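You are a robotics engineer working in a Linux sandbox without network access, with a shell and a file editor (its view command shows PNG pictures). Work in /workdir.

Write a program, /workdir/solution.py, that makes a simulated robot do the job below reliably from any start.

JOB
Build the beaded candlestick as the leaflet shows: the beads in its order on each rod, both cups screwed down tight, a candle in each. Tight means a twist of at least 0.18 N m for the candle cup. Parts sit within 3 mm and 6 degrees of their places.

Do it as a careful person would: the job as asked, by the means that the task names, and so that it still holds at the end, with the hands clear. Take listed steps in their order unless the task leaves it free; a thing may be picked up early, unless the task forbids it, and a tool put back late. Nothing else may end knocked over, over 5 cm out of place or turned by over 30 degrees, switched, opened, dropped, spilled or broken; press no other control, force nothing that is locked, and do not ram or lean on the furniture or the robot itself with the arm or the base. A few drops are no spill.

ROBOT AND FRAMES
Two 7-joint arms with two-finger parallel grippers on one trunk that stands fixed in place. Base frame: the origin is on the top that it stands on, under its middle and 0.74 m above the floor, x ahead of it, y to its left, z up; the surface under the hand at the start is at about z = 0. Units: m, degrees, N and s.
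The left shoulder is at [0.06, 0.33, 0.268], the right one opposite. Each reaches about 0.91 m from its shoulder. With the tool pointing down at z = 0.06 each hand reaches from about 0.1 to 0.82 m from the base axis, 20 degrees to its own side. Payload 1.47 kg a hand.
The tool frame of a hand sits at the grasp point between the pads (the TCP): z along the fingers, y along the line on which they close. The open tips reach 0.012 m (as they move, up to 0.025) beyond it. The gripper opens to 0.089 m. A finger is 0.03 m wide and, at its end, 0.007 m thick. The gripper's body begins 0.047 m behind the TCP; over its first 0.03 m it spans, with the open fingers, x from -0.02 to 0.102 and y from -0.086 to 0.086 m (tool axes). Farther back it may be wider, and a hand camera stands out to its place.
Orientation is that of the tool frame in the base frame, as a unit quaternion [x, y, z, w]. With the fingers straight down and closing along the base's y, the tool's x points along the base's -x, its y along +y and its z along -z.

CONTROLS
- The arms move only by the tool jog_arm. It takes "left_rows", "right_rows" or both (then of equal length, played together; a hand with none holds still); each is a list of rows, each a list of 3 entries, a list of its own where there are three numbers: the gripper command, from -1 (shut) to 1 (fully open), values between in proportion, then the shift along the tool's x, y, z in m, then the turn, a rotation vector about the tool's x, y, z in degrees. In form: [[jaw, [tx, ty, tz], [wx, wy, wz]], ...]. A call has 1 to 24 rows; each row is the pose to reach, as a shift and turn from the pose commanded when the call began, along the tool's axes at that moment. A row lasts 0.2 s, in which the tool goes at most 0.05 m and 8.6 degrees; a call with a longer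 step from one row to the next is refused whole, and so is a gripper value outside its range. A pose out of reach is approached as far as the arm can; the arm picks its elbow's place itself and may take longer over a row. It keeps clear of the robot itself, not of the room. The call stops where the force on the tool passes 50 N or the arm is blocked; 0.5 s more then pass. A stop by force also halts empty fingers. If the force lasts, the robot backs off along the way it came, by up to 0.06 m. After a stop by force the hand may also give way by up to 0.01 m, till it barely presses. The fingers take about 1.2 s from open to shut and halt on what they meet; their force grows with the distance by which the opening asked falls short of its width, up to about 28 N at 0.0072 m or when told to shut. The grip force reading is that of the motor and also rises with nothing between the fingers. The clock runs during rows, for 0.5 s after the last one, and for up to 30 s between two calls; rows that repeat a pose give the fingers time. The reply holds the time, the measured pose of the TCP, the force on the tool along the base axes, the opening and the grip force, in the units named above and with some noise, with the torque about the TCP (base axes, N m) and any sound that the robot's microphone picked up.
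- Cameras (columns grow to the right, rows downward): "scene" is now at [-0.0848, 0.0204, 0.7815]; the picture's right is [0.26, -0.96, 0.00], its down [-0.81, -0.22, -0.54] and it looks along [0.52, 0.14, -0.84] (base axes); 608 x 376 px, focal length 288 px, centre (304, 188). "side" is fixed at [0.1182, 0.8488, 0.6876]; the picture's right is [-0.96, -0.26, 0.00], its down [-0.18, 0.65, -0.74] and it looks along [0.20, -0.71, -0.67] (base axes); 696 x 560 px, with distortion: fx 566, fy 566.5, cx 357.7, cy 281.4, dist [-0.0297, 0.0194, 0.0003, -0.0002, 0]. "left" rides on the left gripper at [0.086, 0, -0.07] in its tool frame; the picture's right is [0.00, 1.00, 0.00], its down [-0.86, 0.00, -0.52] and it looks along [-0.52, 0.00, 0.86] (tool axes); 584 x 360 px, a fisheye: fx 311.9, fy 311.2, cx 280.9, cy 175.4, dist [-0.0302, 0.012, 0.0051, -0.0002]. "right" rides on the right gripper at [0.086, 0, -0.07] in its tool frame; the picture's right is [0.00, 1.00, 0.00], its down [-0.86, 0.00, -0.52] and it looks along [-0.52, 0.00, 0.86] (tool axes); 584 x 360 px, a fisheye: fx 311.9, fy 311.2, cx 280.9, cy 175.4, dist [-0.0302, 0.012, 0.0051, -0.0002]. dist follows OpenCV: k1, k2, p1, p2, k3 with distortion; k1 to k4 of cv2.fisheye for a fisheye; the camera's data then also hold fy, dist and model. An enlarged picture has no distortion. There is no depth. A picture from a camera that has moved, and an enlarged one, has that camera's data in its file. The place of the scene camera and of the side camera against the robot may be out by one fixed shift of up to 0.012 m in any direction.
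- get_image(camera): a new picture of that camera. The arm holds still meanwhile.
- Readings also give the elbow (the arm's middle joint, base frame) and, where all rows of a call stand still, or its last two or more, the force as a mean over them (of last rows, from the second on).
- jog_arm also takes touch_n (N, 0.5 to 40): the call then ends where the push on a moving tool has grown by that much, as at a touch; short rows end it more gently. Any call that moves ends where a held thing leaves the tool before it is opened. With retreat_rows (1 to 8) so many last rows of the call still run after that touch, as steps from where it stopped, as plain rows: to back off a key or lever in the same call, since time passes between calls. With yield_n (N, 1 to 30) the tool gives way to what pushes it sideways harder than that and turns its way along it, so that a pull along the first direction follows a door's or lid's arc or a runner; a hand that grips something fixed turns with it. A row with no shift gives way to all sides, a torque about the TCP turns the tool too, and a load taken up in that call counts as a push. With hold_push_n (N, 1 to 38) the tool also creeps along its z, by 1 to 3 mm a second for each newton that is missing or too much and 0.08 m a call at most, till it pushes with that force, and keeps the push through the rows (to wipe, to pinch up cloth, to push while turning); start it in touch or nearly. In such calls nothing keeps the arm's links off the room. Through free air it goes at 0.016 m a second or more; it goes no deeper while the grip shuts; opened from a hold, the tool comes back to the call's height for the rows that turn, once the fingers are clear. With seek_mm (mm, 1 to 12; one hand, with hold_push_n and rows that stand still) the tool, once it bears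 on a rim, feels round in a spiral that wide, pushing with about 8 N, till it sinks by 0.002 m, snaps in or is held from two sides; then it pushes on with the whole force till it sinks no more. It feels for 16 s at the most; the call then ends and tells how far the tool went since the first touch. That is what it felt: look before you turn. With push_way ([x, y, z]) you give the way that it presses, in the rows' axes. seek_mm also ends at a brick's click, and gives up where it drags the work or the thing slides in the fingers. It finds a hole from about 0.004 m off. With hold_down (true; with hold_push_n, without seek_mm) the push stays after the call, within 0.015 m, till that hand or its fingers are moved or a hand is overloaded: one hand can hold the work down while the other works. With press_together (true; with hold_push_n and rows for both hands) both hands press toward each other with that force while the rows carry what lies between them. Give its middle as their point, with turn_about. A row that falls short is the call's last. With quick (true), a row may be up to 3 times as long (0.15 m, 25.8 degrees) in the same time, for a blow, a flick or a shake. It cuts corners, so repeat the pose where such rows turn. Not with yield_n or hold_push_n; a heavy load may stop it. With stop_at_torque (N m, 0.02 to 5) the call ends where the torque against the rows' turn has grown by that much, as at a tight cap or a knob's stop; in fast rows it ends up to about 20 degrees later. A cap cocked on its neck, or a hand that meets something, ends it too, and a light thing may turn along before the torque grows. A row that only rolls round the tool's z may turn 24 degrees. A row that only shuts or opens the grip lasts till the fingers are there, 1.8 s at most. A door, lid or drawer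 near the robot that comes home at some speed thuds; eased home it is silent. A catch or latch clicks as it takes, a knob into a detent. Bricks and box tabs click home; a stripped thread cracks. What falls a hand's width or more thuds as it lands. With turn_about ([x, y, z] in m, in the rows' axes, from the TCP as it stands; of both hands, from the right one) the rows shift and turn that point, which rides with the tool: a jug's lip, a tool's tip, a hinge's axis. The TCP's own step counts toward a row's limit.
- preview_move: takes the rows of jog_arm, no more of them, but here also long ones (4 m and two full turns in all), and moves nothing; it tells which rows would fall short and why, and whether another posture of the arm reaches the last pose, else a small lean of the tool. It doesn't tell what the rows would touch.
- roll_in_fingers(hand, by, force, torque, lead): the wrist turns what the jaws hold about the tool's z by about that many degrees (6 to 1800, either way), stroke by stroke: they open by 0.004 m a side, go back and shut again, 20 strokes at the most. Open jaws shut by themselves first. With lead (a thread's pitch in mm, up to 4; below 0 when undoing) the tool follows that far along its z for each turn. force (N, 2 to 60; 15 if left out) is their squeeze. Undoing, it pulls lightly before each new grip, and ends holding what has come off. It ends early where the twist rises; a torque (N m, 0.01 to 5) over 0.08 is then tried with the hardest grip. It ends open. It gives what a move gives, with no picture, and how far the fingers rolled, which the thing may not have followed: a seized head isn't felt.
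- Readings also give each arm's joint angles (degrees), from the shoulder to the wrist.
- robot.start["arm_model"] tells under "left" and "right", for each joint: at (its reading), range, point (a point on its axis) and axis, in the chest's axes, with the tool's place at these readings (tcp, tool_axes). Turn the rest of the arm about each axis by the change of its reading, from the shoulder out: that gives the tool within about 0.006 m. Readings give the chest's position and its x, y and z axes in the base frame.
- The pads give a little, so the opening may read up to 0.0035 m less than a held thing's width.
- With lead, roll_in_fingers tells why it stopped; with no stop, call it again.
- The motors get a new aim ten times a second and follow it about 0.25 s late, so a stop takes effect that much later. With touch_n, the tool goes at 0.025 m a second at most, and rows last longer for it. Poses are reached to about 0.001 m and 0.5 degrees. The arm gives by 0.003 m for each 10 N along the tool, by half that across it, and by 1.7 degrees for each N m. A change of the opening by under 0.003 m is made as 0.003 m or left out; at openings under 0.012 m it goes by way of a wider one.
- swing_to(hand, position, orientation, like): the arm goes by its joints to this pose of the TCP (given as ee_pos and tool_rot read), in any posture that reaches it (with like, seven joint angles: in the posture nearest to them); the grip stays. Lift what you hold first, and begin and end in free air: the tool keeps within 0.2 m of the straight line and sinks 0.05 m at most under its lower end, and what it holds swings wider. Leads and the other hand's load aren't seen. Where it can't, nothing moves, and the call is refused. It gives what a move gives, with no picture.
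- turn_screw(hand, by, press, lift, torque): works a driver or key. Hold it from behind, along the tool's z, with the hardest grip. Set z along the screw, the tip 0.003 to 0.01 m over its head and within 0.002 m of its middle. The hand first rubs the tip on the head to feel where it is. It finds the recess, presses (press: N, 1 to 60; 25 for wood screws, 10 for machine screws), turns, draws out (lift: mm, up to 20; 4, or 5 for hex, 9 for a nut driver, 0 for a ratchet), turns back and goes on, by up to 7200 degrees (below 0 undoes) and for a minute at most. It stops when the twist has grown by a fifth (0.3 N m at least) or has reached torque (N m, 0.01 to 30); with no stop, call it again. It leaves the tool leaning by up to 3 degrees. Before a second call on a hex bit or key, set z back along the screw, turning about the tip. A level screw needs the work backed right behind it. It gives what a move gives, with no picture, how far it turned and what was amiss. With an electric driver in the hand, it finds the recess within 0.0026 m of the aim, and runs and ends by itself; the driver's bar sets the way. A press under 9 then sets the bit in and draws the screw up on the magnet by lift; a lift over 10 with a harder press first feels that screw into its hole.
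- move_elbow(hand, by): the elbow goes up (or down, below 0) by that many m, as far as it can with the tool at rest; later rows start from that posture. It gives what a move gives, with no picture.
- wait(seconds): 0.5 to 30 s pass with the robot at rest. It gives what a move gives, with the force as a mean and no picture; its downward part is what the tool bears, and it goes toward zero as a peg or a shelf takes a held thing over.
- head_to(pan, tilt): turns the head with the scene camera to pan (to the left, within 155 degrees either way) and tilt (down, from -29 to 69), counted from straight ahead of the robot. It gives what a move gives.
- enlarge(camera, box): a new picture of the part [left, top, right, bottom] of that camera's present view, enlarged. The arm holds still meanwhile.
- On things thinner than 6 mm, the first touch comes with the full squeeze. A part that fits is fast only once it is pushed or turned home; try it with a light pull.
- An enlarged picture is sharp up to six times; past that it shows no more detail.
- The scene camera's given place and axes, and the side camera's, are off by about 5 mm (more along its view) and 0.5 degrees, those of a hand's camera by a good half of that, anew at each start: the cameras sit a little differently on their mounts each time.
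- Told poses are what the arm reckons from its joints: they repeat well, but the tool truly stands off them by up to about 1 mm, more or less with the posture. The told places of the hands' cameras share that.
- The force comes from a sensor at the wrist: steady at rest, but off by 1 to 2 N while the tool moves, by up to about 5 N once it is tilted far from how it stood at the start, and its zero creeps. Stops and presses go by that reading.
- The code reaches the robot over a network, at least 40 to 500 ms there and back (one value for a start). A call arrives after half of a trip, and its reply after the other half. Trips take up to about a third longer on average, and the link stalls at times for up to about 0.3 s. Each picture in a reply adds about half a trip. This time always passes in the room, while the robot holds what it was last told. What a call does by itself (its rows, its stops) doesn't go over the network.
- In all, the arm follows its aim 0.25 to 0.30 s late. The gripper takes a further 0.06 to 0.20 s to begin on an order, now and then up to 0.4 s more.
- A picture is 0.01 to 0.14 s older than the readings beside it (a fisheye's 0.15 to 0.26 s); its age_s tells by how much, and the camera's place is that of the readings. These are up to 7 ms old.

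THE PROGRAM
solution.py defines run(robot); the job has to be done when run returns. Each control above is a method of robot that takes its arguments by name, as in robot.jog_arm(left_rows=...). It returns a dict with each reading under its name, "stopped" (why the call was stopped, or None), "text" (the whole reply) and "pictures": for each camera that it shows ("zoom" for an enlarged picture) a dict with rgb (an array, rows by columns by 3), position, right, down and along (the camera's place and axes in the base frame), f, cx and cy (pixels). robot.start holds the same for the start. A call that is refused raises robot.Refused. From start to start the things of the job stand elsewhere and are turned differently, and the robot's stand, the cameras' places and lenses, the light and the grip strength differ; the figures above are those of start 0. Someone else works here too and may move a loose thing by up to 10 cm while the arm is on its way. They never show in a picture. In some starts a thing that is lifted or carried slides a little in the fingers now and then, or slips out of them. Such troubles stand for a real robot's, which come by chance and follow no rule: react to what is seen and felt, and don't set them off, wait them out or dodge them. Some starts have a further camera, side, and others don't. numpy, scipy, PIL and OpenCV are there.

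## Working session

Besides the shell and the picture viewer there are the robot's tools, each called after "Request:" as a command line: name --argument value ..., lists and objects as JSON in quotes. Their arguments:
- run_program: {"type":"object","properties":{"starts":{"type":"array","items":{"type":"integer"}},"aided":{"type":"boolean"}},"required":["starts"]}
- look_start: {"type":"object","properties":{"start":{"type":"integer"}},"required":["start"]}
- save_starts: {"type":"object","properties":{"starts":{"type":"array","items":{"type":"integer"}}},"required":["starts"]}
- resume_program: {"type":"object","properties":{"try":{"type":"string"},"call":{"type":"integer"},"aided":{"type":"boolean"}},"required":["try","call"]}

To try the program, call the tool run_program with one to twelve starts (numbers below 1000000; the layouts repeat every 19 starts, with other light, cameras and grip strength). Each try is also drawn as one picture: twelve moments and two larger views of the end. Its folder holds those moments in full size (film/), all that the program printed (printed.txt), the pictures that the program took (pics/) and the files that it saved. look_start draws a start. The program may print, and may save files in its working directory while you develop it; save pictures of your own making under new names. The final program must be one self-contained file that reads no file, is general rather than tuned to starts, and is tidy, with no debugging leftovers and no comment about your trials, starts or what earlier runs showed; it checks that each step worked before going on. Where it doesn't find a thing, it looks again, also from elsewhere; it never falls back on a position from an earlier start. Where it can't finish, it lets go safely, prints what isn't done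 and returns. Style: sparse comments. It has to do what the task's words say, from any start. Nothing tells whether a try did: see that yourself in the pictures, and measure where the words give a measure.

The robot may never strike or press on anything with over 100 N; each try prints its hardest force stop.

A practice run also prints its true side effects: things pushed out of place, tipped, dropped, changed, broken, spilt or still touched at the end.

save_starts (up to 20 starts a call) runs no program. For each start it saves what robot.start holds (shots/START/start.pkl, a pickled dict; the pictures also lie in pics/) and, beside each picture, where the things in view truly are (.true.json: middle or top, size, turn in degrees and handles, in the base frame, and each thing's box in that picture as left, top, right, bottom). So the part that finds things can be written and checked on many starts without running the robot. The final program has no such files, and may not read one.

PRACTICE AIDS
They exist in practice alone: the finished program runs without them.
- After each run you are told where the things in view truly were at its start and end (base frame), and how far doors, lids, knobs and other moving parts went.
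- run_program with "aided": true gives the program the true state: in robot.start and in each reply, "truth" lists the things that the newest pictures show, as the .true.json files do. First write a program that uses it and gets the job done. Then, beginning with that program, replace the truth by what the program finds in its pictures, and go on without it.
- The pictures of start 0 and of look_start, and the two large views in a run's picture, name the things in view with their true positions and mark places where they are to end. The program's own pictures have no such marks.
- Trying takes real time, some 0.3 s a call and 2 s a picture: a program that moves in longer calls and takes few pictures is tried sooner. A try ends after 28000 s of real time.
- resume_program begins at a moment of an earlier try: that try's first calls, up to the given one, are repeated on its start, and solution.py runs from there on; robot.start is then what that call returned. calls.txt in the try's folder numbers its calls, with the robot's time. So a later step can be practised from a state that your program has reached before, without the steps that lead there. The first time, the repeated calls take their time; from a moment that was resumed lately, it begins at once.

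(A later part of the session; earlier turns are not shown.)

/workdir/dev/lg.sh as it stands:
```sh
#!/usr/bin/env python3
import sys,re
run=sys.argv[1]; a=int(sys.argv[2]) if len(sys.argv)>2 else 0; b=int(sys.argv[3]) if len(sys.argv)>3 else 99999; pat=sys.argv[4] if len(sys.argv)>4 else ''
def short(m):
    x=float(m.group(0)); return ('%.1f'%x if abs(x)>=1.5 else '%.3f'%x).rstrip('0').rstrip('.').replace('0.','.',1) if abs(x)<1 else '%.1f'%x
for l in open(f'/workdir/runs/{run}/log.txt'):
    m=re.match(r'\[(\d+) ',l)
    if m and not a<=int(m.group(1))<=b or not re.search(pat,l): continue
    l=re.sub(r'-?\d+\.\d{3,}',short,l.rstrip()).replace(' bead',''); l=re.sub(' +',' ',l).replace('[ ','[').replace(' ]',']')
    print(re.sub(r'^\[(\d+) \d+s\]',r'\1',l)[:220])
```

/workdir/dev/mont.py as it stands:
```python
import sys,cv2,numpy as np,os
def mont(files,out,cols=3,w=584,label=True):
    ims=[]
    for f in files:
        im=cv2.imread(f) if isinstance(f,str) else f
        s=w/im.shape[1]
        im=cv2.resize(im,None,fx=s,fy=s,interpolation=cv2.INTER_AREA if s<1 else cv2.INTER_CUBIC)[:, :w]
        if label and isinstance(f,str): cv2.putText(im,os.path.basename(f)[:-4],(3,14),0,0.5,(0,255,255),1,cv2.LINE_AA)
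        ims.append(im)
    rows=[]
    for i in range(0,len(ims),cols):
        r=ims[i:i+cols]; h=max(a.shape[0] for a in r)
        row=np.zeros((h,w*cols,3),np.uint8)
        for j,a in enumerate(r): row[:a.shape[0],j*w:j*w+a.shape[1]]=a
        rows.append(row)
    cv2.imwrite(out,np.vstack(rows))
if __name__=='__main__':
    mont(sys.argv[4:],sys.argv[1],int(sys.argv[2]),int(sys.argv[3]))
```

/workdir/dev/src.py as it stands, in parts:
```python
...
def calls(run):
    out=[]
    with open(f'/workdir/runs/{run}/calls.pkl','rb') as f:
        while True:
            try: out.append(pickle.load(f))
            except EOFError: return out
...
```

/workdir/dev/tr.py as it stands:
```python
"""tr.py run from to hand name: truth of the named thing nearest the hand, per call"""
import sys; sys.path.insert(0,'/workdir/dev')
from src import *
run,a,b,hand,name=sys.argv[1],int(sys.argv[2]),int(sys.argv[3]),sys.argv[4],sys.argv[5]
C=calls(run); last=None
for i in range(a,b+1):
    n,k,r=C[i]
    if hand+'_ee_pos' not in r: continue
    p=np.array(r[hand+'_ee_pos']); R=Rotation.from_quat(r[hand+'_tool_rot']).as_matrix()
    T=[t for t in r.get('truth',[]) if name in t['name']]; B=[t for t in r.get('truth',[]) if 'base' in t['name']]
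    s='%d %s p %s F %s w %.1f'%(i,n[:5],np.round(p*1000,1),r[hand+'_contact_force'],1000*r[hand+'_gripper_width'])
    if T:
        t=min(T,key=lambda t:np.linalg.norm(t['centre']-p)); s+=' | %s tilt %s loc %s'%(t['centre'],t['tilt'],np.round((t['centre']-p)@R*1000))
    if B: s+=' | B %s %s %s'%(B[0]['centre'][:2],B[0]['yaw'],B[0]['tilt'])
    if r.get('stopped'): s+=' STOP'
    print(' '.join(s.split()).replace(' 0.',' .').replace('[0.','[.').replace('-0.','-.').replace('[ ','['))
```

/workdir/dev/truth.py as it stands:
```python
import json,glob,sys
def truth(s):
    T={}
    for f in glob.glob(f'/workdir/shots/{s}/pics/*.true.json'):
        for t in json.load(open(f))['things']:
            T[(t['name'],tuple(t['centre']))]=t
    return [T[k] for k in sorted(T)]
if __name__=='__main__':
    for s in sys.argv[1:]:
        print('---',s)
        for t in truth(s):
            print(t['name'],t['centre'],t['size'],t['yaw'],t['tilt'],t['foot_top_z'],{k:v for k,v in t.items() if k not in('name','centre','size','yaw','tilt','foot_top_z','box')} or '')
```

View /workdir/view/m.png

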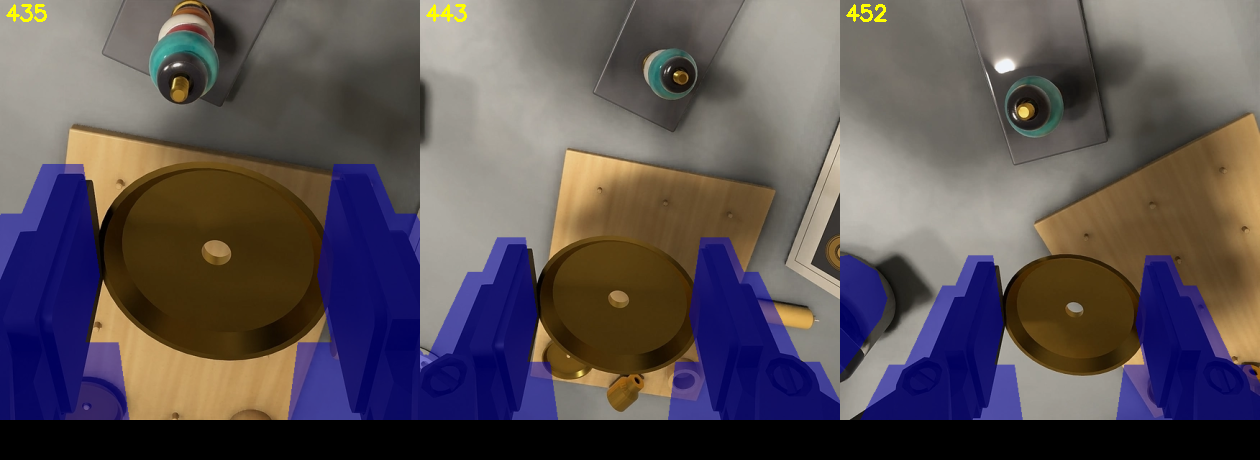

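```bash
cd /workdir; cat src/30_view.py; cat dev/show.py
```

```text
# ---------------------------------------------------------------- pictures

MOUNT_AT = np.array([0.0864, 0.0, -0.0703])
MOUNT_AXES = unit([[0, 1, 0], [-0.856, 0, -0.517], [-0.517, 0, 0.856]])
FISHEYE_SIZE = (584, 360)


def sample(image, uv, nearest=False):
    flat = np.clip(uv, -9, 9999).astype(np.float32).reshape(-1, 2)
    count = len(flat)
    grid = np.concatenate([flat, np.zeros((-count % 512 or 512, 2), np.float32)]).reshape(-1, 512, 2)
    values = cv2.remap(image, grid, None, cv2.INTER_NEAREST if nearest else cv2.INTER_LINEAR)
    return values.reshape(grid.shape[0] * 512, -1)[:count].reshape(uv.shape[:-1] + image.shape[2:])


def tones(rgb):
    """Log brightness, redness and yellowness."""
    r, g, b = np.moveaxis(np.log(np.asarray(rgb, np.float32) + 10), -1, 0)
    return np.stack([(r + g + b) / 3, r - g, g - b], -1)


def contrast(image, blur):
    """The colour gradient's structure tensor, scaled to the height of a step."""
    image = image * np.float32([1, 1.3, 1]) * 2.5 * math.hypot(blur, 1)
    gx, gy = (cv2.Sobel(image, -1, *order, scale=1 / 8) for order in ((1, 0), (0, 1)))
    return np.dstack([(gx * gx).sum(2), (gx * gy).sum(2), (gy * gy).sum(2)])


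class View:
    """An enlarged picture with its camera; offset is the camera's true shift and turn in its own axes."""

    def __init__(self, picture, offset=np.zeros(6)):
        self.picture = picture
        self.rgb = np.ascontiguousarray(picture["rgb"])
        self.f, self.middle = picture["f"], np.array([picture["cx"], picture["cy"]])
        self.told_at = np.array(picture["position"], float)
        self.told_axes = Rotation.from_matrix([picture["right"], picture["down"], picture["along"]]).as_matrix()
        self.tool_axes = Rotation.from_matrix(self.told_axes.T @ MOUNT_AXES).as_matrix()
        self.tool_at = self.told_at - self.tool_axes @ MOUNT_AT
        self.open = np.ones(self.rgb.shape[:2], np.uint8)
        self.grey = np.array([np.median(tones(self.rgb[::8, ::8])[..., 0]), 0.03, 0.04])
        self.cache = {}
        self.correct(offset)

    def correct(self, offset):
        self.at = self.told_at + offset[:3] @ self.told_axes
        self.axes = Rotation.from_rotvec(offset[3:]).as_matrix().T @ self.told_axes

    def in_hand(self, hide=True):
        """The same picture with its camera placed in the tool's frame."""
        view = copy.copy(self)
        view.at, view.axes = (self.at - self.tool_at) @ self.tool_axes, self.axes @ self.tool_axes
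        view.open = self.open if hide else np.ones_like(self.open)
        return view

    def without(self, local):
        """The same picture with the hull of some points of the tool's frame hidden."""
        view = copy.copy(self)
        view.open = self.open.copy()
        view.hide(self.tool_at + local @ self.tool_axes.T)
        return view

    def project(self, points):
        c = (points - self.at) @ self.axes.T
        return self.middle + self.f * c[..., :2] / np.maximum(c[..., 2:], 1e-4)

    def ray(self, uv):
        xy = (np.asarray(uv, float) - self.middle) / self.f
        return unit(np.concatenate([xy, np.ones(xy.shape[:-1] + (1,))], -1) @ self.axes)

    def on_level(self, uv, z):
        ray = self.ray(uv)
        return self.at + ray * (z - self.at[2]) / ray[..., 2:]

    def scale(self, point):
        """Pixels for each metre at a point."""
        return self.f / max((point - self.at) @ self.axes[2], 0.02)

    def shows(self, points):
        return sample(self.open, self.project(points), True) > 0

    def hide(self, points):
        ahead = (points - self.at) @ self.axes[2] > 0.015
        if ahead.sum() > 2:
            hull = cv2.convexHull(np.clip(self.project(points[ahead]), -2e4, 2e4).astype(np.int32))
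            cv2.fillConvexPoly(self.open, hull, 0)

    def hide_balls(self, balls):
        shell = unit(np.array([(x, y, z) for x in (-1, 0, 1) for y in (-1, 0, 1) for z in (-1, 0, 1) if x or y or z]))
        for ball in balls:
            if np.linalg.norm(ball[:3] - self.at) > ball[3] + 0.03:
                self.hide(ball[:3] + 1.05 * ball[3] * shell)

    def hide_room(self, room):
        side, rise = (0, room.LEAFLET_HALF + 0.004, 0), room.LEAFLET_RISE
        corners = np.array([np.multiply(s, side) + c for s in (1, -1) for c in ((-0.004, 0, 0), rise, rise * (1.1, 0, 0))])
        solids = [room.leaflet + corners @ about(2, room.leaflet_yaw).T,
                  np.array([(x, room.side_wall + 0.01, z) for x in (-0.1, 0.8) for z in (0, 0.5)]),
                  np.array([(room.back_wall - 0.01, y, z) for y in (-0.6, 0.9) for z in (0, 0.5)])]
        for solid in solids:
            self.hide(np.linspace(solid[:, None], solid, 24).reshape(-1, 3))

    def hide_hand(self, width, margin=0.0007):
        for middle, half in list(zip(*hand_boxes(width)))[:11]:
            self.hide(self.tool_at + (middle + CORNERS * (half + margin)) @ self.tool_axes.T)

    def filtered(self, effect, blur, uv):
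        """The picture's tones or contrast at some pixels. They are kept coarse, to spare memory."""
        step = max(int(blur / 1.1), 1)
        if (effect, blur) not in self.cache:
            values = cv2.GaussianBlur(tones(self.rgb), (0, 0), blur)
            values = (effect(values, blur) if effect else values)[::step, ::step]
            self.cache[effect, blur] = np.int16(np.clip(np.round(5000 * values), -32767, 32767))
        return sample(self.cache[effect, blur], uv / step) / np.float32(5000)

    def tones(self, points, blur):
        return self.filtered(None, blur, self.project(points))

    def normals(self, points, ways):
        uv = self.project(points)
        along = unit(self.project(points + 1e-4 * ways) - uv)
        return uv, along[..., ::-1] * (-1, 1)

    def edge(self, uv, normal, blur):
        """How strong an edge lies across the normals at these pixels."""
        xx, xy, yy = np.moveaxis(self.filtered(contrast, blur, uv), -1, 0)
        nx, ny = np.float32(normal[..., 0]), np.float32(normal[..., 1])
        across = np.maximum(xx * nx * nx + 2 * xy * nx * ny + yy * ny * ny, 0)
        return np.maximum(np.sqrt(across) - np.sqrt(np.maximum(xx + yy - across, 0)), 0)

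    def blur_for(self, point, size):
        return min((1.0, 1.5, 2.2, 3.3, 5.0, 7.5, 11.0), key=lambda b: abs(math.log(b / (size * self.scale(point)))))


def edge_support(views, outline_for, size):
    """For n guesses, the mean edge strength (0 to 1) along their outlines, and how many views' worth of them show."""
    total, seen = 0.0, 0.0
    for view in views:
        points, ways = outline_for(view)
        uv, normal = view.normals(points, ways)
        strength = view.edge(uv, normal, view.blur_for(points.reshape(-1, 3)[0], size))
        shown = sample(view.open, uv, True)
        total = total + (shown * strength ** 2 / (strength ** 2 + 0.12 ** 2)).mean(-1)
        seen = seen + shown.mean(-1)
    return total / (seen + 0.15), seen


def nearest_edges(view, points, ways, reach):
    """Pixels, normals, signed steps to the best edge within reach (m), and the trust in each."""
    uv, normal = view.normals(points, ways)
    middle = points.mean(0)
    blur = view.blur_for(middle, reach / 4)
    pixels = max(reach * view.scale(middle), 2.0)
    steps = np.linspace(-pixels, pixels, 2 * int(min(1.5 * pixels / blur, 12)) + 5)
    line = uv[:, None] + steps[:, None] * normal[:, None]
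    strength = view.edge(line, normal[:, None], blur)
    peak = (strength[:, 1:-1] >= strength[:, :-2]) & (strength[:, 1:-1] >= strength[:, 2:])
    trust = strength[:, 1:-1] ** 2 / (strength[:, 1:-1] ** 2 + 0.1 ** 2) * peak
    best = (trust * strength[:, 1:-1] ** 0.15 * np.exp(-(steps[1:-1] / pixels) ** 2)).argmax(1)
    rows = np.arange(len(uv))
    a, b, c = (strength[rows, best + k] for k in range(3))
    step = steps[best + 1] + np.clip((c - a) / np.maximum(4 * b - 2 * a - 2 * c, 1e-6), -1, 1) * (steps[1] - steps[0])
    shown = sample(view.open, line, True)[rows, best + 1] * sample(view.open, uv, True)
    return uv, normal, step, trust[rows, best] * shown


class Fit:
    """The pose near at, R in which outline_for(view, at, R) lies on the views' edges.

    spread is the expected error of the shift (m) and turn (radians) along frame's axes, slack how far each view may
    be off across and along its sight, and reaches how far each round looks for edges. The search begins at start.
    share is how much of the outline found an edge.
    """

    def __init__(self, views, outline_for, at, R, spread, reaches, slack=(1e-5, 1e-5), frame=np.eye(3), start=None):
        self.at, self.R = at if start is None else start, R
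        views = [view for view in views if view.shows(outline_for(view, self.at, R)[0]).any()] or views[:1]
        spread = np.r_[spread, np.tile((slack[0], slack[0], slack[1]), len(views))]
        sights = [frame_on(unit(at - view.at)) for view in views]
        x = np.r_[(self.at - at) @ frame, np.zeros(len(spread) - 3)]
        for reach in reaches:
            rows, misses, trusts, seen = [], [], [], 0
            for k, view in enumerate(views):
                points, ways = outline_for(view, self.at, self.R)
                lever, own = points - self.at, slice(6 + 3 * k, 9 + 3 * k)
                points = points + sights[k] @ x[own]
                uv, normal, step, trust = nearest_edges(view, points, ways, reach)
                depth = np.maximum((points - view.at) @ view.axes[2], 0.02)[:, None]
                across = normal @ view.axes[:2]
                across = across - view.axes[2] * (across * (points - view.at)).sum(1)[:, None] / depth
                row = np.zeros((len(uv), len(x)))
                row[:, :6], row[:, own] = np.hstack([across @ frame, np.cross(lever, across) @ frame]), across @ sights[k]
                noise = np.maximum(reach / 2.5, 0.7 * depth / view.f)
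                rows.append(row / noise)
                misses.append(step * (depth / noise)[:, 0] / view.f)
                trusts.append(trust)
                seen += sample(view.open, uv, True).sum()
            A, miss, trust = np.vstack(rows), np.concatenate(misses), np.concatenate(trusts)
            weight = trust / (1 + miss ** 2)
            for _ in range(4):
                H = A.T @ (A * weight[:, None]) + np.diag(spread ** -2.0)
                change = np.linalg.solve(H, A.T @ (weight * miss) - x / spread ** 2)
                weight = trust / (1 + (miss - A @ change) ** 2) ** 2
            x = x + change
            self.at, self.R = at + frame @ x[:3], Rotation.from_rotvec(frame @ x[3:6]).as_matrix() @ R
        self.share = (trust * (np.abs(miss - A @ change) < 1.3)).sum() / (seen + 10)
        self.error = np.sqrt(np.diag(np.linalg.inv(H))[:6])
        self.shifts = [(view, sight @ x[6 + 3 * k:9 + 3 * k]) for k, (view, sight) in enumerate(zip(views, sights))]


def segments(ends, spacing):
    """Points along line segments, and the segments' directions."""
    counts = [int(np.linalg.norm(b - a) / spacing) + 2 for a, b in ends]
    return (np.vstack([np.linspace(a, b, n) for (a, b), n in zip(ends, counts)]),
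            np.repeat(unit(ends[:, 1] - ends[:, 0]), counts, 0))


def finger_outline(width):
    """Edges of both fingers that stand out against the table, in the tool's frame."""
    edges = 0.001 * np.array([
        [(-11, 0, -1.05), (10, 0, -1.05)], [(-14.7, 0, -5), (-14.7, 0, -34)], [(13.8, 3, 0.15), (13.8, 6, 0.15)],
        [(15.77, 6.92, -3), (15.77, 6.92, -9)], [(7.8, 13.86, -13), (7.8, 13.86, -26)],
    ]) + (0, width / 2, tip_reach(width))
    return segments(np.vstack([edges, edges * (1, -1, 1)]), 0.0012)


def mount_error(views):
    """How a hand's camera truly sits on its mount, from pictures of the fingers; and the share of edges found."""
    views = [view.in_hand(hide=False) for view in views]
    shifts = np.mgrid[-0.007:0.0071:0.0007, -0.007:0.0071:0.0007, -0.012:0.0121:0.002].reshape(3, -1).T @ MOUNT_AXES

    def placed(view, at, R):
        points, ways = finger_outline(view.width)
        return at + (points - MOUNT_AT) @ R.T, ways @ R.T

    support, _ = edge_support(views, lambda view: placed(view, MOUNT_AT + shifts[:, None], np.eye(3)), 0.0005)
    fit = Fit(views, placed, MOUNT_AT + shifts[support.argmax()], np.eye(3), [0.003] * 3 + [0.004] * 3,
              (0.0015, 0.001, 0.0006, 0.0004, 0.0003))
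    turn = Rotation.from_matrix(fit.R.T).as_rotvec()
    return np.r_[MOUNT_AXES @ fit.R.T @ (MOUNT_AT - fit.at), MOUNT_AXES @ turn], fit.share
"""show.py run calls... : montage of the zoom pictures (hidden areas tinted) -> /workdir/view/m.png"""
from cap import *
c=Cap(sys.argv[1]); ims=[]
for i in map(int,sys.argv[2:]):
    v=shade(c.view(i)); im=cv2.resize(v.rgb,(420,int(420*v.rgb.shape[0]/v.rgb.shape[1])),interpolation=cv2.INTER_AREA)[:460]
    im=np.pad(im,((0,460-len(im)),(0,0),(0,0))); cv2.putText(im,str(i),(5,20),0,.7,(255,255,0),2); ims.append(im)
while len(ims)%3: ims.append(0*ims[0])
cv2.imwrite('/workdir/view/m.png',np.vstack([np.hstack(ims[i:i+3]) for i in range(0,len(ims),3)])[...,::-1])
```

```bash
cd /workdir/dev; export OMP_NUM_THREADS=1 OPENBLAS_NUM_THREADS=1; python3 tr.py 031_start28 428 457 left dish; python3 - <<'EOF'
from src import *
C=calls('031_start28'); print([t for t in C[440][2]['truth'] if 'dish' in t['name']])
EOF
cd ..; for r in runs/03[01]_start*; do [ -d $r ] && awk '/grasp dish/{f=1} /confirm/{f=0} f&&/ aim /' $r/log.txt | sed -E 's/.*\] ([0-9.]+) mouth.*/\1/' | tr '\n' ' ' | sed "s/^/$(basename $r) /"; echo; done | grep start
```

```text
428 jog_a p [233.7 465.2 83.4] F [.2, -.3, -.3] w 63.3 | [.237, .468, .014] tilt 0 loc [-16. 1. 68.] | B [.272, .109] -104.0 0
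429 jog_a p [233.6 465.3 33.8] F [.0, -.4, -.3] w 63.3 | [.237, .468, .014] tilt 0 loc [-8. 1. 19.] | B [.272, .109] -104.0 0
430 jog_a p [233.6 465.3 34. ] F [.0, -.5, .1] w 54.9 | [.237, .468, .014] tilt 0 loc [-8. 1. 19.] | B [.272, .109] -104.0 0
431 jog_a p [233.9 465.3 221.2] F [.1, -.3, -1.0] w 54.3 | [.238, .468, .201] tilt 6 loc [-8. . 19.] | B [.272, .109] -104.0 0
432 swing p [330.9 296. 226.9] F [.6, -.1, -.7] w 54.3 | [.335, .295, .207] tilt 7 loc [-8. 1. 19.] | B [.272, .109] -104.0 0
433 swing p [258.9 64.9 222.6] F [.7, -.1, -.5] w 54.0 | [.261, .061, .203] tilt 9 loc [-8. 1. 19.] | B [.272, .109] -104.0 0
434 jog_a p [273.1 50.9 222.2] F [.4, .0, -.4] w 54.0 | [.275, .047, .202] tilt 9 loc [-8. 1. 19.] | B [.272, .109] -104.0 0
436 jog_a p [216.4 23.2 181.6] F [.6, -.1, -.5] w 54.0 | [.218, .019, .162] tilt 9 loc [-8. 1. 19.] | B [.272, .109] -104.0 0
438 jog_a p [331.8 85.2 181.2] F [.5, -.1, -.6] w 54.0 | [.334, .081, .161] tilt 9 loc [-8. 1. 19.] | B [.272, .109] -104.0 0
440 jog_a p [311.2 11.5 181.4] F [.6, -.1, -.4] w 54.0 | [.313, .007, .161] tilt 9 loc [-8. 1. 19.] | B [.272, .109] -104.0 0
442 jog_a p [238.9 -6.7 242.8] F [.6, -.2, -.6] w 54.0 | [.241, -.011, .223] tilt 9 loc [-8. 1. 19.] | B [.272, .109] -104.0 0
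444 swing p [262.8 65.2 222.8] F [.3, -.4, -.5] w 54.0 | [.261, .061, .203] tilt 9 loc [-8. . 19.] | B [.272, .109] -104.0 0
445 jog_a p [243.9 60.1 223. ] F [.6, -.2, -.6] w 54.0 | [.242, .055, .203] tilt 9 loc [-9. 1. 19.] | B [.272, .109] -104.0 0
447 jog_a p [296. 32.7 202.1] F [.1, -.2, -.5] w 54.0 | [.295, .028, .182] tilt 9 loc [-8. 1. 19.] | B [.272, .109] -104.0 0
449 jog_a p [190.7 84.2 181.7] F [.4, -.2, -.4] w 54.0 | [.189, .08, .162] tilt 9 loc [-8. 1. 19.] | B [.272, .109] -104.0 0
451 jog_a p [243.6 -7.6 182. ] F [.3, -.2, -.5] w 54.0 | [.242, -.012, .162] tilt 9 loc [-8. 1. 19.] | B [.272, .109] -104.0 0
453 jog_a p [261.7 64.4 181.9] F [.2, -.4, -.6] w 54.0 | [.26, .06, .162] tilt 9 loc [-8. 1. 19.] | B [.272, .109] -104.0 0
454 jog_a p [261.8 64.3 171.5] F [.3, -.1, -.4] w 54.0 | [.26, .06, .151] tilt 9 loc [-8. 1. 19.] | B [.272, .109] -104.0 0
455 jog_a p [262.2 64.1 160.9] F [.3, .0, -.6] w 52.8 | [.261, .06, .143] tilt 14 loc [-7. 1. 17.] | B [.272, .109] -104.0 0 STOP
456 jog_a p [263.3 63.5 158.5] F [.3, -.1, .2] w 21.3 | [.314, .074, .08] tilt 52 loc [19. 40. 83.] | B [.272, .109] -104.0 0 STOP
457 jog_a p [262.9 63.8 220.2] F [.3, -.1, -7.8] w 5.7 | [.389, .065, .005] tilt 180 loc [21. 111. 222.] | B [.265, .083] -102.0 26
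[{'name': 'drip dish', 'centre': [0.313, 0.007, 0.161], 'size': [0.055, 0.055, 0.01], 'yaw': 162.0, 'tilt': 9, 'foot_top_z': [0.15, 0.172]}]
030_start19 0.54 0.51 0.43 0.50 
030_start20 0.53 0.52 0.60 0.52 
030_start22 0.61 0.67 0.64 0.71 
030_start23 0.59 0.60 0.54 0.55 
030_start24 0.61 0.56 0.57 0.59 
030_start32 0.63 0.62 0.56 0.60 
030_start33 0.77 0.74 0.62 0.54 
030_start35 0.60 0.61 0.44 0.49 
031_start28 0.18 0.19 0.24 0.19 0.25 0.22 0.20 0.24 0.25 0.55 0.57 
031_start34 0.60 0.60 0.57 0.50 
031_start36 0.67 0.62 0.53 0.58 
031_start37 0.58 0.62 0.73 0.73 
031_start40 0.54 0.60 0.54 0.58 
031_start43 0.53 0.56 
031_start48 0.64 0.65 0.57 0.56 
031_start51 0.58 0.57 0.63 0.65 
031_start54 0.54 0.55 0.58 0.52 
```

```bash
cd /workdir; ls runs/*/log.txt | wc -l; grep -E "slipped out|has turned|left the tool|didn't stay|isn't where" runs/0[23]*/log.txt | grep TROUBLE | sed 's/runs.//; s/.log.txt//' | awk '{k=$1; sub(/:.*/,"",k); c[k]++; if(c[k]<=3) print}' | cut -c1-120; echo; grep -h " held " runs/03*/log.txt | awk '{a=$5<0?-$5:$5; if(a>3||$9>8) print}' | wc -l; grep " held " runs/03*/log.txt | awk '{a=$5<0?-$5:$5; if(a>3||$9>12) print}' | sed 's/runs.//; s/.log.txt//' | head -40
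```

```text
90
026_start14:[315 480s] TROUBLE the disc bead didn't stay on
026_start15:[118 206s] TROUBLE the round bead isn't where it was
026_start15:[610 1200s] TROUBLE the dish slipped out of the fingers
026_start15:[740 1438s] TROUBLE the rod isn't where it was
028_start25:[695 1799s] TROUBLE the rod isn't where it was
028_start27:[493 1111s] TROUBLE the dish slipped out of the fingers
028_start30:[161 323s] TROUBLE the disc bead isn't where it was
028_start30:[208 389s] TROUBLE the disc bead isn't where it was
028_start30:[356 595s] TROUBLE the disc bead isn't where it was
028_start32:[253 430s] TROUBLE the small bead isn't where it was
028_start32:[400 648s] TROUBLE the disc bead didn't stay on
028_start32:[407 660s] TROUBLE the disc bead isn't where it was
028_start33:[574 920s] TROUBLE the rod isn't where it was
028_start33:[624 1013s] TROUBLE the rod isn't where it was
028_start33:[711 1205s] TROUBLE the rod isn't where it was
030_start22:[234 461s] TROUBLE the small bead isn't where it was
030_start23:[319 575s] TROUBLE the round bead isn't where it was
030_start23:[495 860s] TROUBLE the spacer bead isn't where it was
030_start32:[226 443s] TROUBLE the barrel bead isn't where it was
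030_start32:[987 2066s] TROUBLE the cup isn't where it was
030_start32:[1093 2175s] TROUBLE the cup isn't where it was
031_start28:[456 744s] TROUBLE the dish slipped out of the fingers
031_start36:[603 1718s] TROUBLE the cup isn't where it was
031_start37:[534 774s] TROUBLE the cup isn't where it was

17
030_start32:[585 1036s] held across 10.7 along 0.0 turn 38 0.30 vs 0.06
030_start32:[653 1148s] held across 11.9 along 0.0 turn 0 0.06 vs 0.06
030_start35:[445 790s] held across 11.6 along -0.0 turn 0 0.08 vs 0.08
031_start28:[326 563s] held across -5.0 along -0.0 turn 9 0.49 vs 0.31
031_start28:[330 569s] held across -4.7 along -0.0 turn 2 0.46 vs 0.46
031_start28:[332 574s] held across -4.8 along -0.0 turn 8 0.57 vs 0.40
031_start28:[456 744s] stopped jog_arm stopped in row 3 (left hand): the held thing left the tool; the commanded pose is now the measu
031_start28:[456 744s] TEXT stopped in row 3 (left hand): the held thing left the tool; the commanded pose is now the measured one
031_start28:[458 761s] stopped swing_to stopped (left hand): the held thing left the tool; the commanded pose is now the measured one
031_start28:[458 761s] TEXT stopped (left hand): the held thing left the tool; the commanded pose is now the measured one
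031_start40:[100 238s] held across 7.5 along -0.0 turn 0 0.11 vs 0.11
```

```bash
cd /workdir/dev; export OMP_NUM_THREADS=1 OPENBLAS_NUM_THREADS=1; ./lg.sh 026_start15 585 612 | cut -c1-170; python3 tr.py 026_start15 595 612 left dish | cut -c1-150; ./lg.sh 028_start27 470 495 | cut -c1-170;  python3 tr.py 028_start27 478 495 left dish | cut -c1-150
```

```text
585 rolled 1060.0 1060.0 None [.338 .157 .172] [-0.3 1.5 14.8]
586 rolled 900.0 1960.0 None [.338 .158 .171] [0. 1.1 14.6]
587 stopped roll_in_fingers the twist at the wrist rose to the torque asked for
587 rolled 234.0 2194.0 the twist at the wrist rose to the torque asked for [.338 .158 .171] [0. 1. 14.4]
591 twist [0. 0.17 0.27 0.31]
596 grasp dish left at [.215 .541 .014] [0. 0. 1.] cost 1.08 z [.123 -.123 -.985] True
606 seen dish [.215 0.54 .014] [0. 0. 1.] d [.18 -1.0 -.324] edges 0.89 colour 0.48
608 down [.231 .138 -.175] [0.4 -0.2 -1.3] hold [-.001 0. .017] [.174 0. -.985]
609 grip .054 [-0.4 -0.6 2.]
610 stopped jog_arm stopped in row 2 (left hand): the held thing left the tool; the commanded pose is now the measu
610 TEXT stopped in row 2 (left hand): the held thing left the tool; the commanded pose is now the measured one
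610 TROUBLE the dish slipped out of the fingers
595 jog_a p [177.6 32.2 137.2] F [-.3, .9, .8] w .0 | [.216, .54, .014] tilt 0 loc [-303. -142. 403.] | B [.289, .166] -10.0 0
596 jog_a p [177.2 32.7 214.4] F [-.4, .3, .9] w .0 | [.216, .54, .014] tilt 0 loc [-302. -79. 449.] | B [.289, .166] -10.0 0
597 swing p [177.2 32.7 214.3] F [-.3, .6, .9] w .0 | [.216, .54, .014] tilt 0 loc [-302. -79. 449.] | B [.289, .166] -10.0 0
598 swing p [177.2 32.7 214.2] F [-.2, .4, .8] w .0 | [.216, .54, .014] tilt 0 loc [-302. -79. 449.] | B [.289, .166] -10.0 0
599 swing p [177.1 32.7 214.2] F [-.4, .4, .9] w .0 | [.216, .54, .014] tilt 0 loc [-302. -79. 449.] | B [.289, .166] -10.0 0
600 jog_a p [177.1 32.8 214.2] F [-.4, .2, .7] w 62.9 | [.216, .54, .014] tilt 0 loc [-302. -79. 449.] | B [.289, .166] -10.0 0
601 swing p [329. 240.7 250. ] F [.0, -.5, .1] w 62.9 | [.216, .54, .014] tilt 0 loc [-100. -119. 366.] | B [.289, .166] -10.0 0
602 swing p [212.9 543.1 227.8] F [.1, .2, -1.1] w 62.9 | [.216, .54, .014] tilt 0 loc [-33. -. 211.] | B [.289, .166] -10.0 0
603 jog_a p [212.8 542.6 85.8] F [-.3, .4, -1.9] w 62.9 | [.216, .54, .014] tilt 0 loc [-9. -1. 71.] | B [.289, .166] -10.0 0
605 jog_a p [197.2 600.5 85.9] F [.1, .3, -1.3] w 62.9 | [.216, .54, .014] tilt 0 loc [43. 29. 81.] | B [.289, .166] -10.0 0
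607 jog_a p [213. 542. 80.6] F [.5, .1, -1.1] w 62.9 | [.216, .54, .014] tilt 0 loc [-8. -1. 66.] | B [.289, .166] -10.0 0
608 jog_a p [213.7 541.7 30.2] F [.4, -.2, -1.3] w 62.9 | [.216, .54, .014] tilt 0 loc [-. -. 16.] | B [.289, .166] -10.0 0
609 jog_a p [213.5 542.2 31. ] F [-.4, -.6, 2.0] w 54.1 | [.215, .54, .014] tilt 0 loc [-. 1. 17.] | B [.289, .166] -10.0 0
610 jog_a p [213.1 541.9 76.1] F [-.1, -.1, -1.5] w 35.4 | [.217, .541, .014] tilt 0 loc [-7. -2. 62.] | B [.289, .166] -10.0 0 STOP
611 jog_a p [212.6 541.4 222.7] F [.3, .7, -1.5] w .0 | [.217, .541, .014] tilt 0 loc [-33. -2. 206.] | B [.289, .166] -10.0 0
612 swing p [359.9 541.3 288.8] F [.2, .0, -.4] w .0 | [.217, .541, .014] tilt 0 loc [-76. -143. 264.] | B [.289, .166] -10.0 0
475 twist [0. 0.23 0.27 0.27 0.29 0.28 0.3]
480 grasp dish left at [.335 .519 .014] [0. 0. 1.] cost 1.21 z [-.123 -.123 -.985] True
489 seen dish [.336 .519 .013] [0. 0. 1.] d [.996 -.171 -.787] edges 0.84 colour 0.95
491 down [-.068 -.099 .128] [-0.7 0.6 0.] hold [-.009 0. .019] [.174 0. -.985]
492 grip .053 [-0.8 0.2 0.4]
493 stopped jog_arm stopped in row 2 (left hand): the held thing left the tool; the commanded pose is now the measu
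493 TEXT stopped in row 2 (left hand): the held thing left the tool; the commanded pose is now the measured one
493 TROUBLE the dish slipped out of the fingers
478 jog_a p [382.5 193.4 42.2] F [-1.0, .5, .3] w .0 | [.337, .518, .014] tilt 0 loc [-168. -188. -212.] | B [.394, .153] -173.0 0
479 jog_a p [432. 312.7 136.3] F [-1.5, .8, .0] w .0 | [.337, .518, .014] tilt 0 loc [-165. -190. -51.] | B [.394, .153] -173.0 0
480 jog_a p [431.4 312. 213.8] F [-1.2, .6, .1] w .0 | [.337, .518, .014] tilt 0 loc [-165. -253. -6.] | B [.394, .153] -173.0 0
481 swing p [431.3 311.8 213.6] F [-1.0, .7, .3] w .0 | [.337, .518, .014] tilt 0 loc [-165. -253. -6.] | B [.394, .153] -173.0 0
482 swing p [431.3 311.7 213.6] F [-1.5, .8, .3] w .0 | [.337, .518, .014] tilt 0 loc [-165. -253. -6.] | B [.394, .153] -173.0 0
483 swing p [431.3 311.8 213.6] F [-1.2, .8, .2] w .0 | [.337, .518, .014] tilt 0 loc [-165. -253. -6.] | B [.394, .153] -173.0 0
484 jog_a p [431.3 311.8 213.6] F [-1.2, .3, .3] w 63.2 | [.337, .518, .014] tilt 0 loc [-165. -253. -6.] | B [.394, .153] -173.0 0
485 swing p [331.4 515.3 230.6] F [-.7, .4, -.1] w 63.2 | [.337, .518, .014] tilt 0 loc [-44. -2. 212.] | B [.394, .153] -173.0 0
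486 jog_a p [331.4 514.9 89.5] F [-.7, .6, .1] w 63.2 | [.337, .518, .014] tilt 0 loc [-19. -2. 73.] | B [.394, .153] -173.0 0
488 jog_a p [346.4 573.3 88.8] F [-1.2, .5, -.1] w 63.2 | [.337, .518, .014] tilt 0 loc [32. -33. 82.] | B [.394, .153] -173.0 0
490 jog_a p [332.5 514.9 82.9] F [-.3, .4, .2] w 63.2 | [.337, .518, .014] tilt 0 loc [-17. -1. 67.] | B [.394, .153] -173.0 0
491 jog_a p [332.4 514.8 33.4] F [-.7, .6, .0] w 63.2 | [.337, .518, .014] tilt 0 loc [-9. -1. 18.] | B [.394, .153] -173.0 0
492 jog_a p [332.4 514.5 33.9] F [-.8, .2, .4] w 52.8 | [.337, .518, .014] tilt 0 loc [-9. -1. 19.] | B [.394, .153] -173.0 0
493 jog_a p [332.3 514.5 62.8] F [-1.1, .4, .3] w 24.0 | [.337, .52, .014] tilt 0 loc [-15. . 47.] | B [.394, .153] -173.0 0 STOP
494 jog_a p [332.1 514.9 220. ] F [-.8, .5, .1] w .0 | [.337, .52, .014] tilt 0 loc [-42. -. 202.] | B [.394, .153] -173.0 0
495 swing p [260.2 574.3 288.7] F [.0, .1, -.3] w .0 | [.337, .52, .014] tilt 0 loc [-127. 76. 250.] | B [.394, .153] -173.0 0
```

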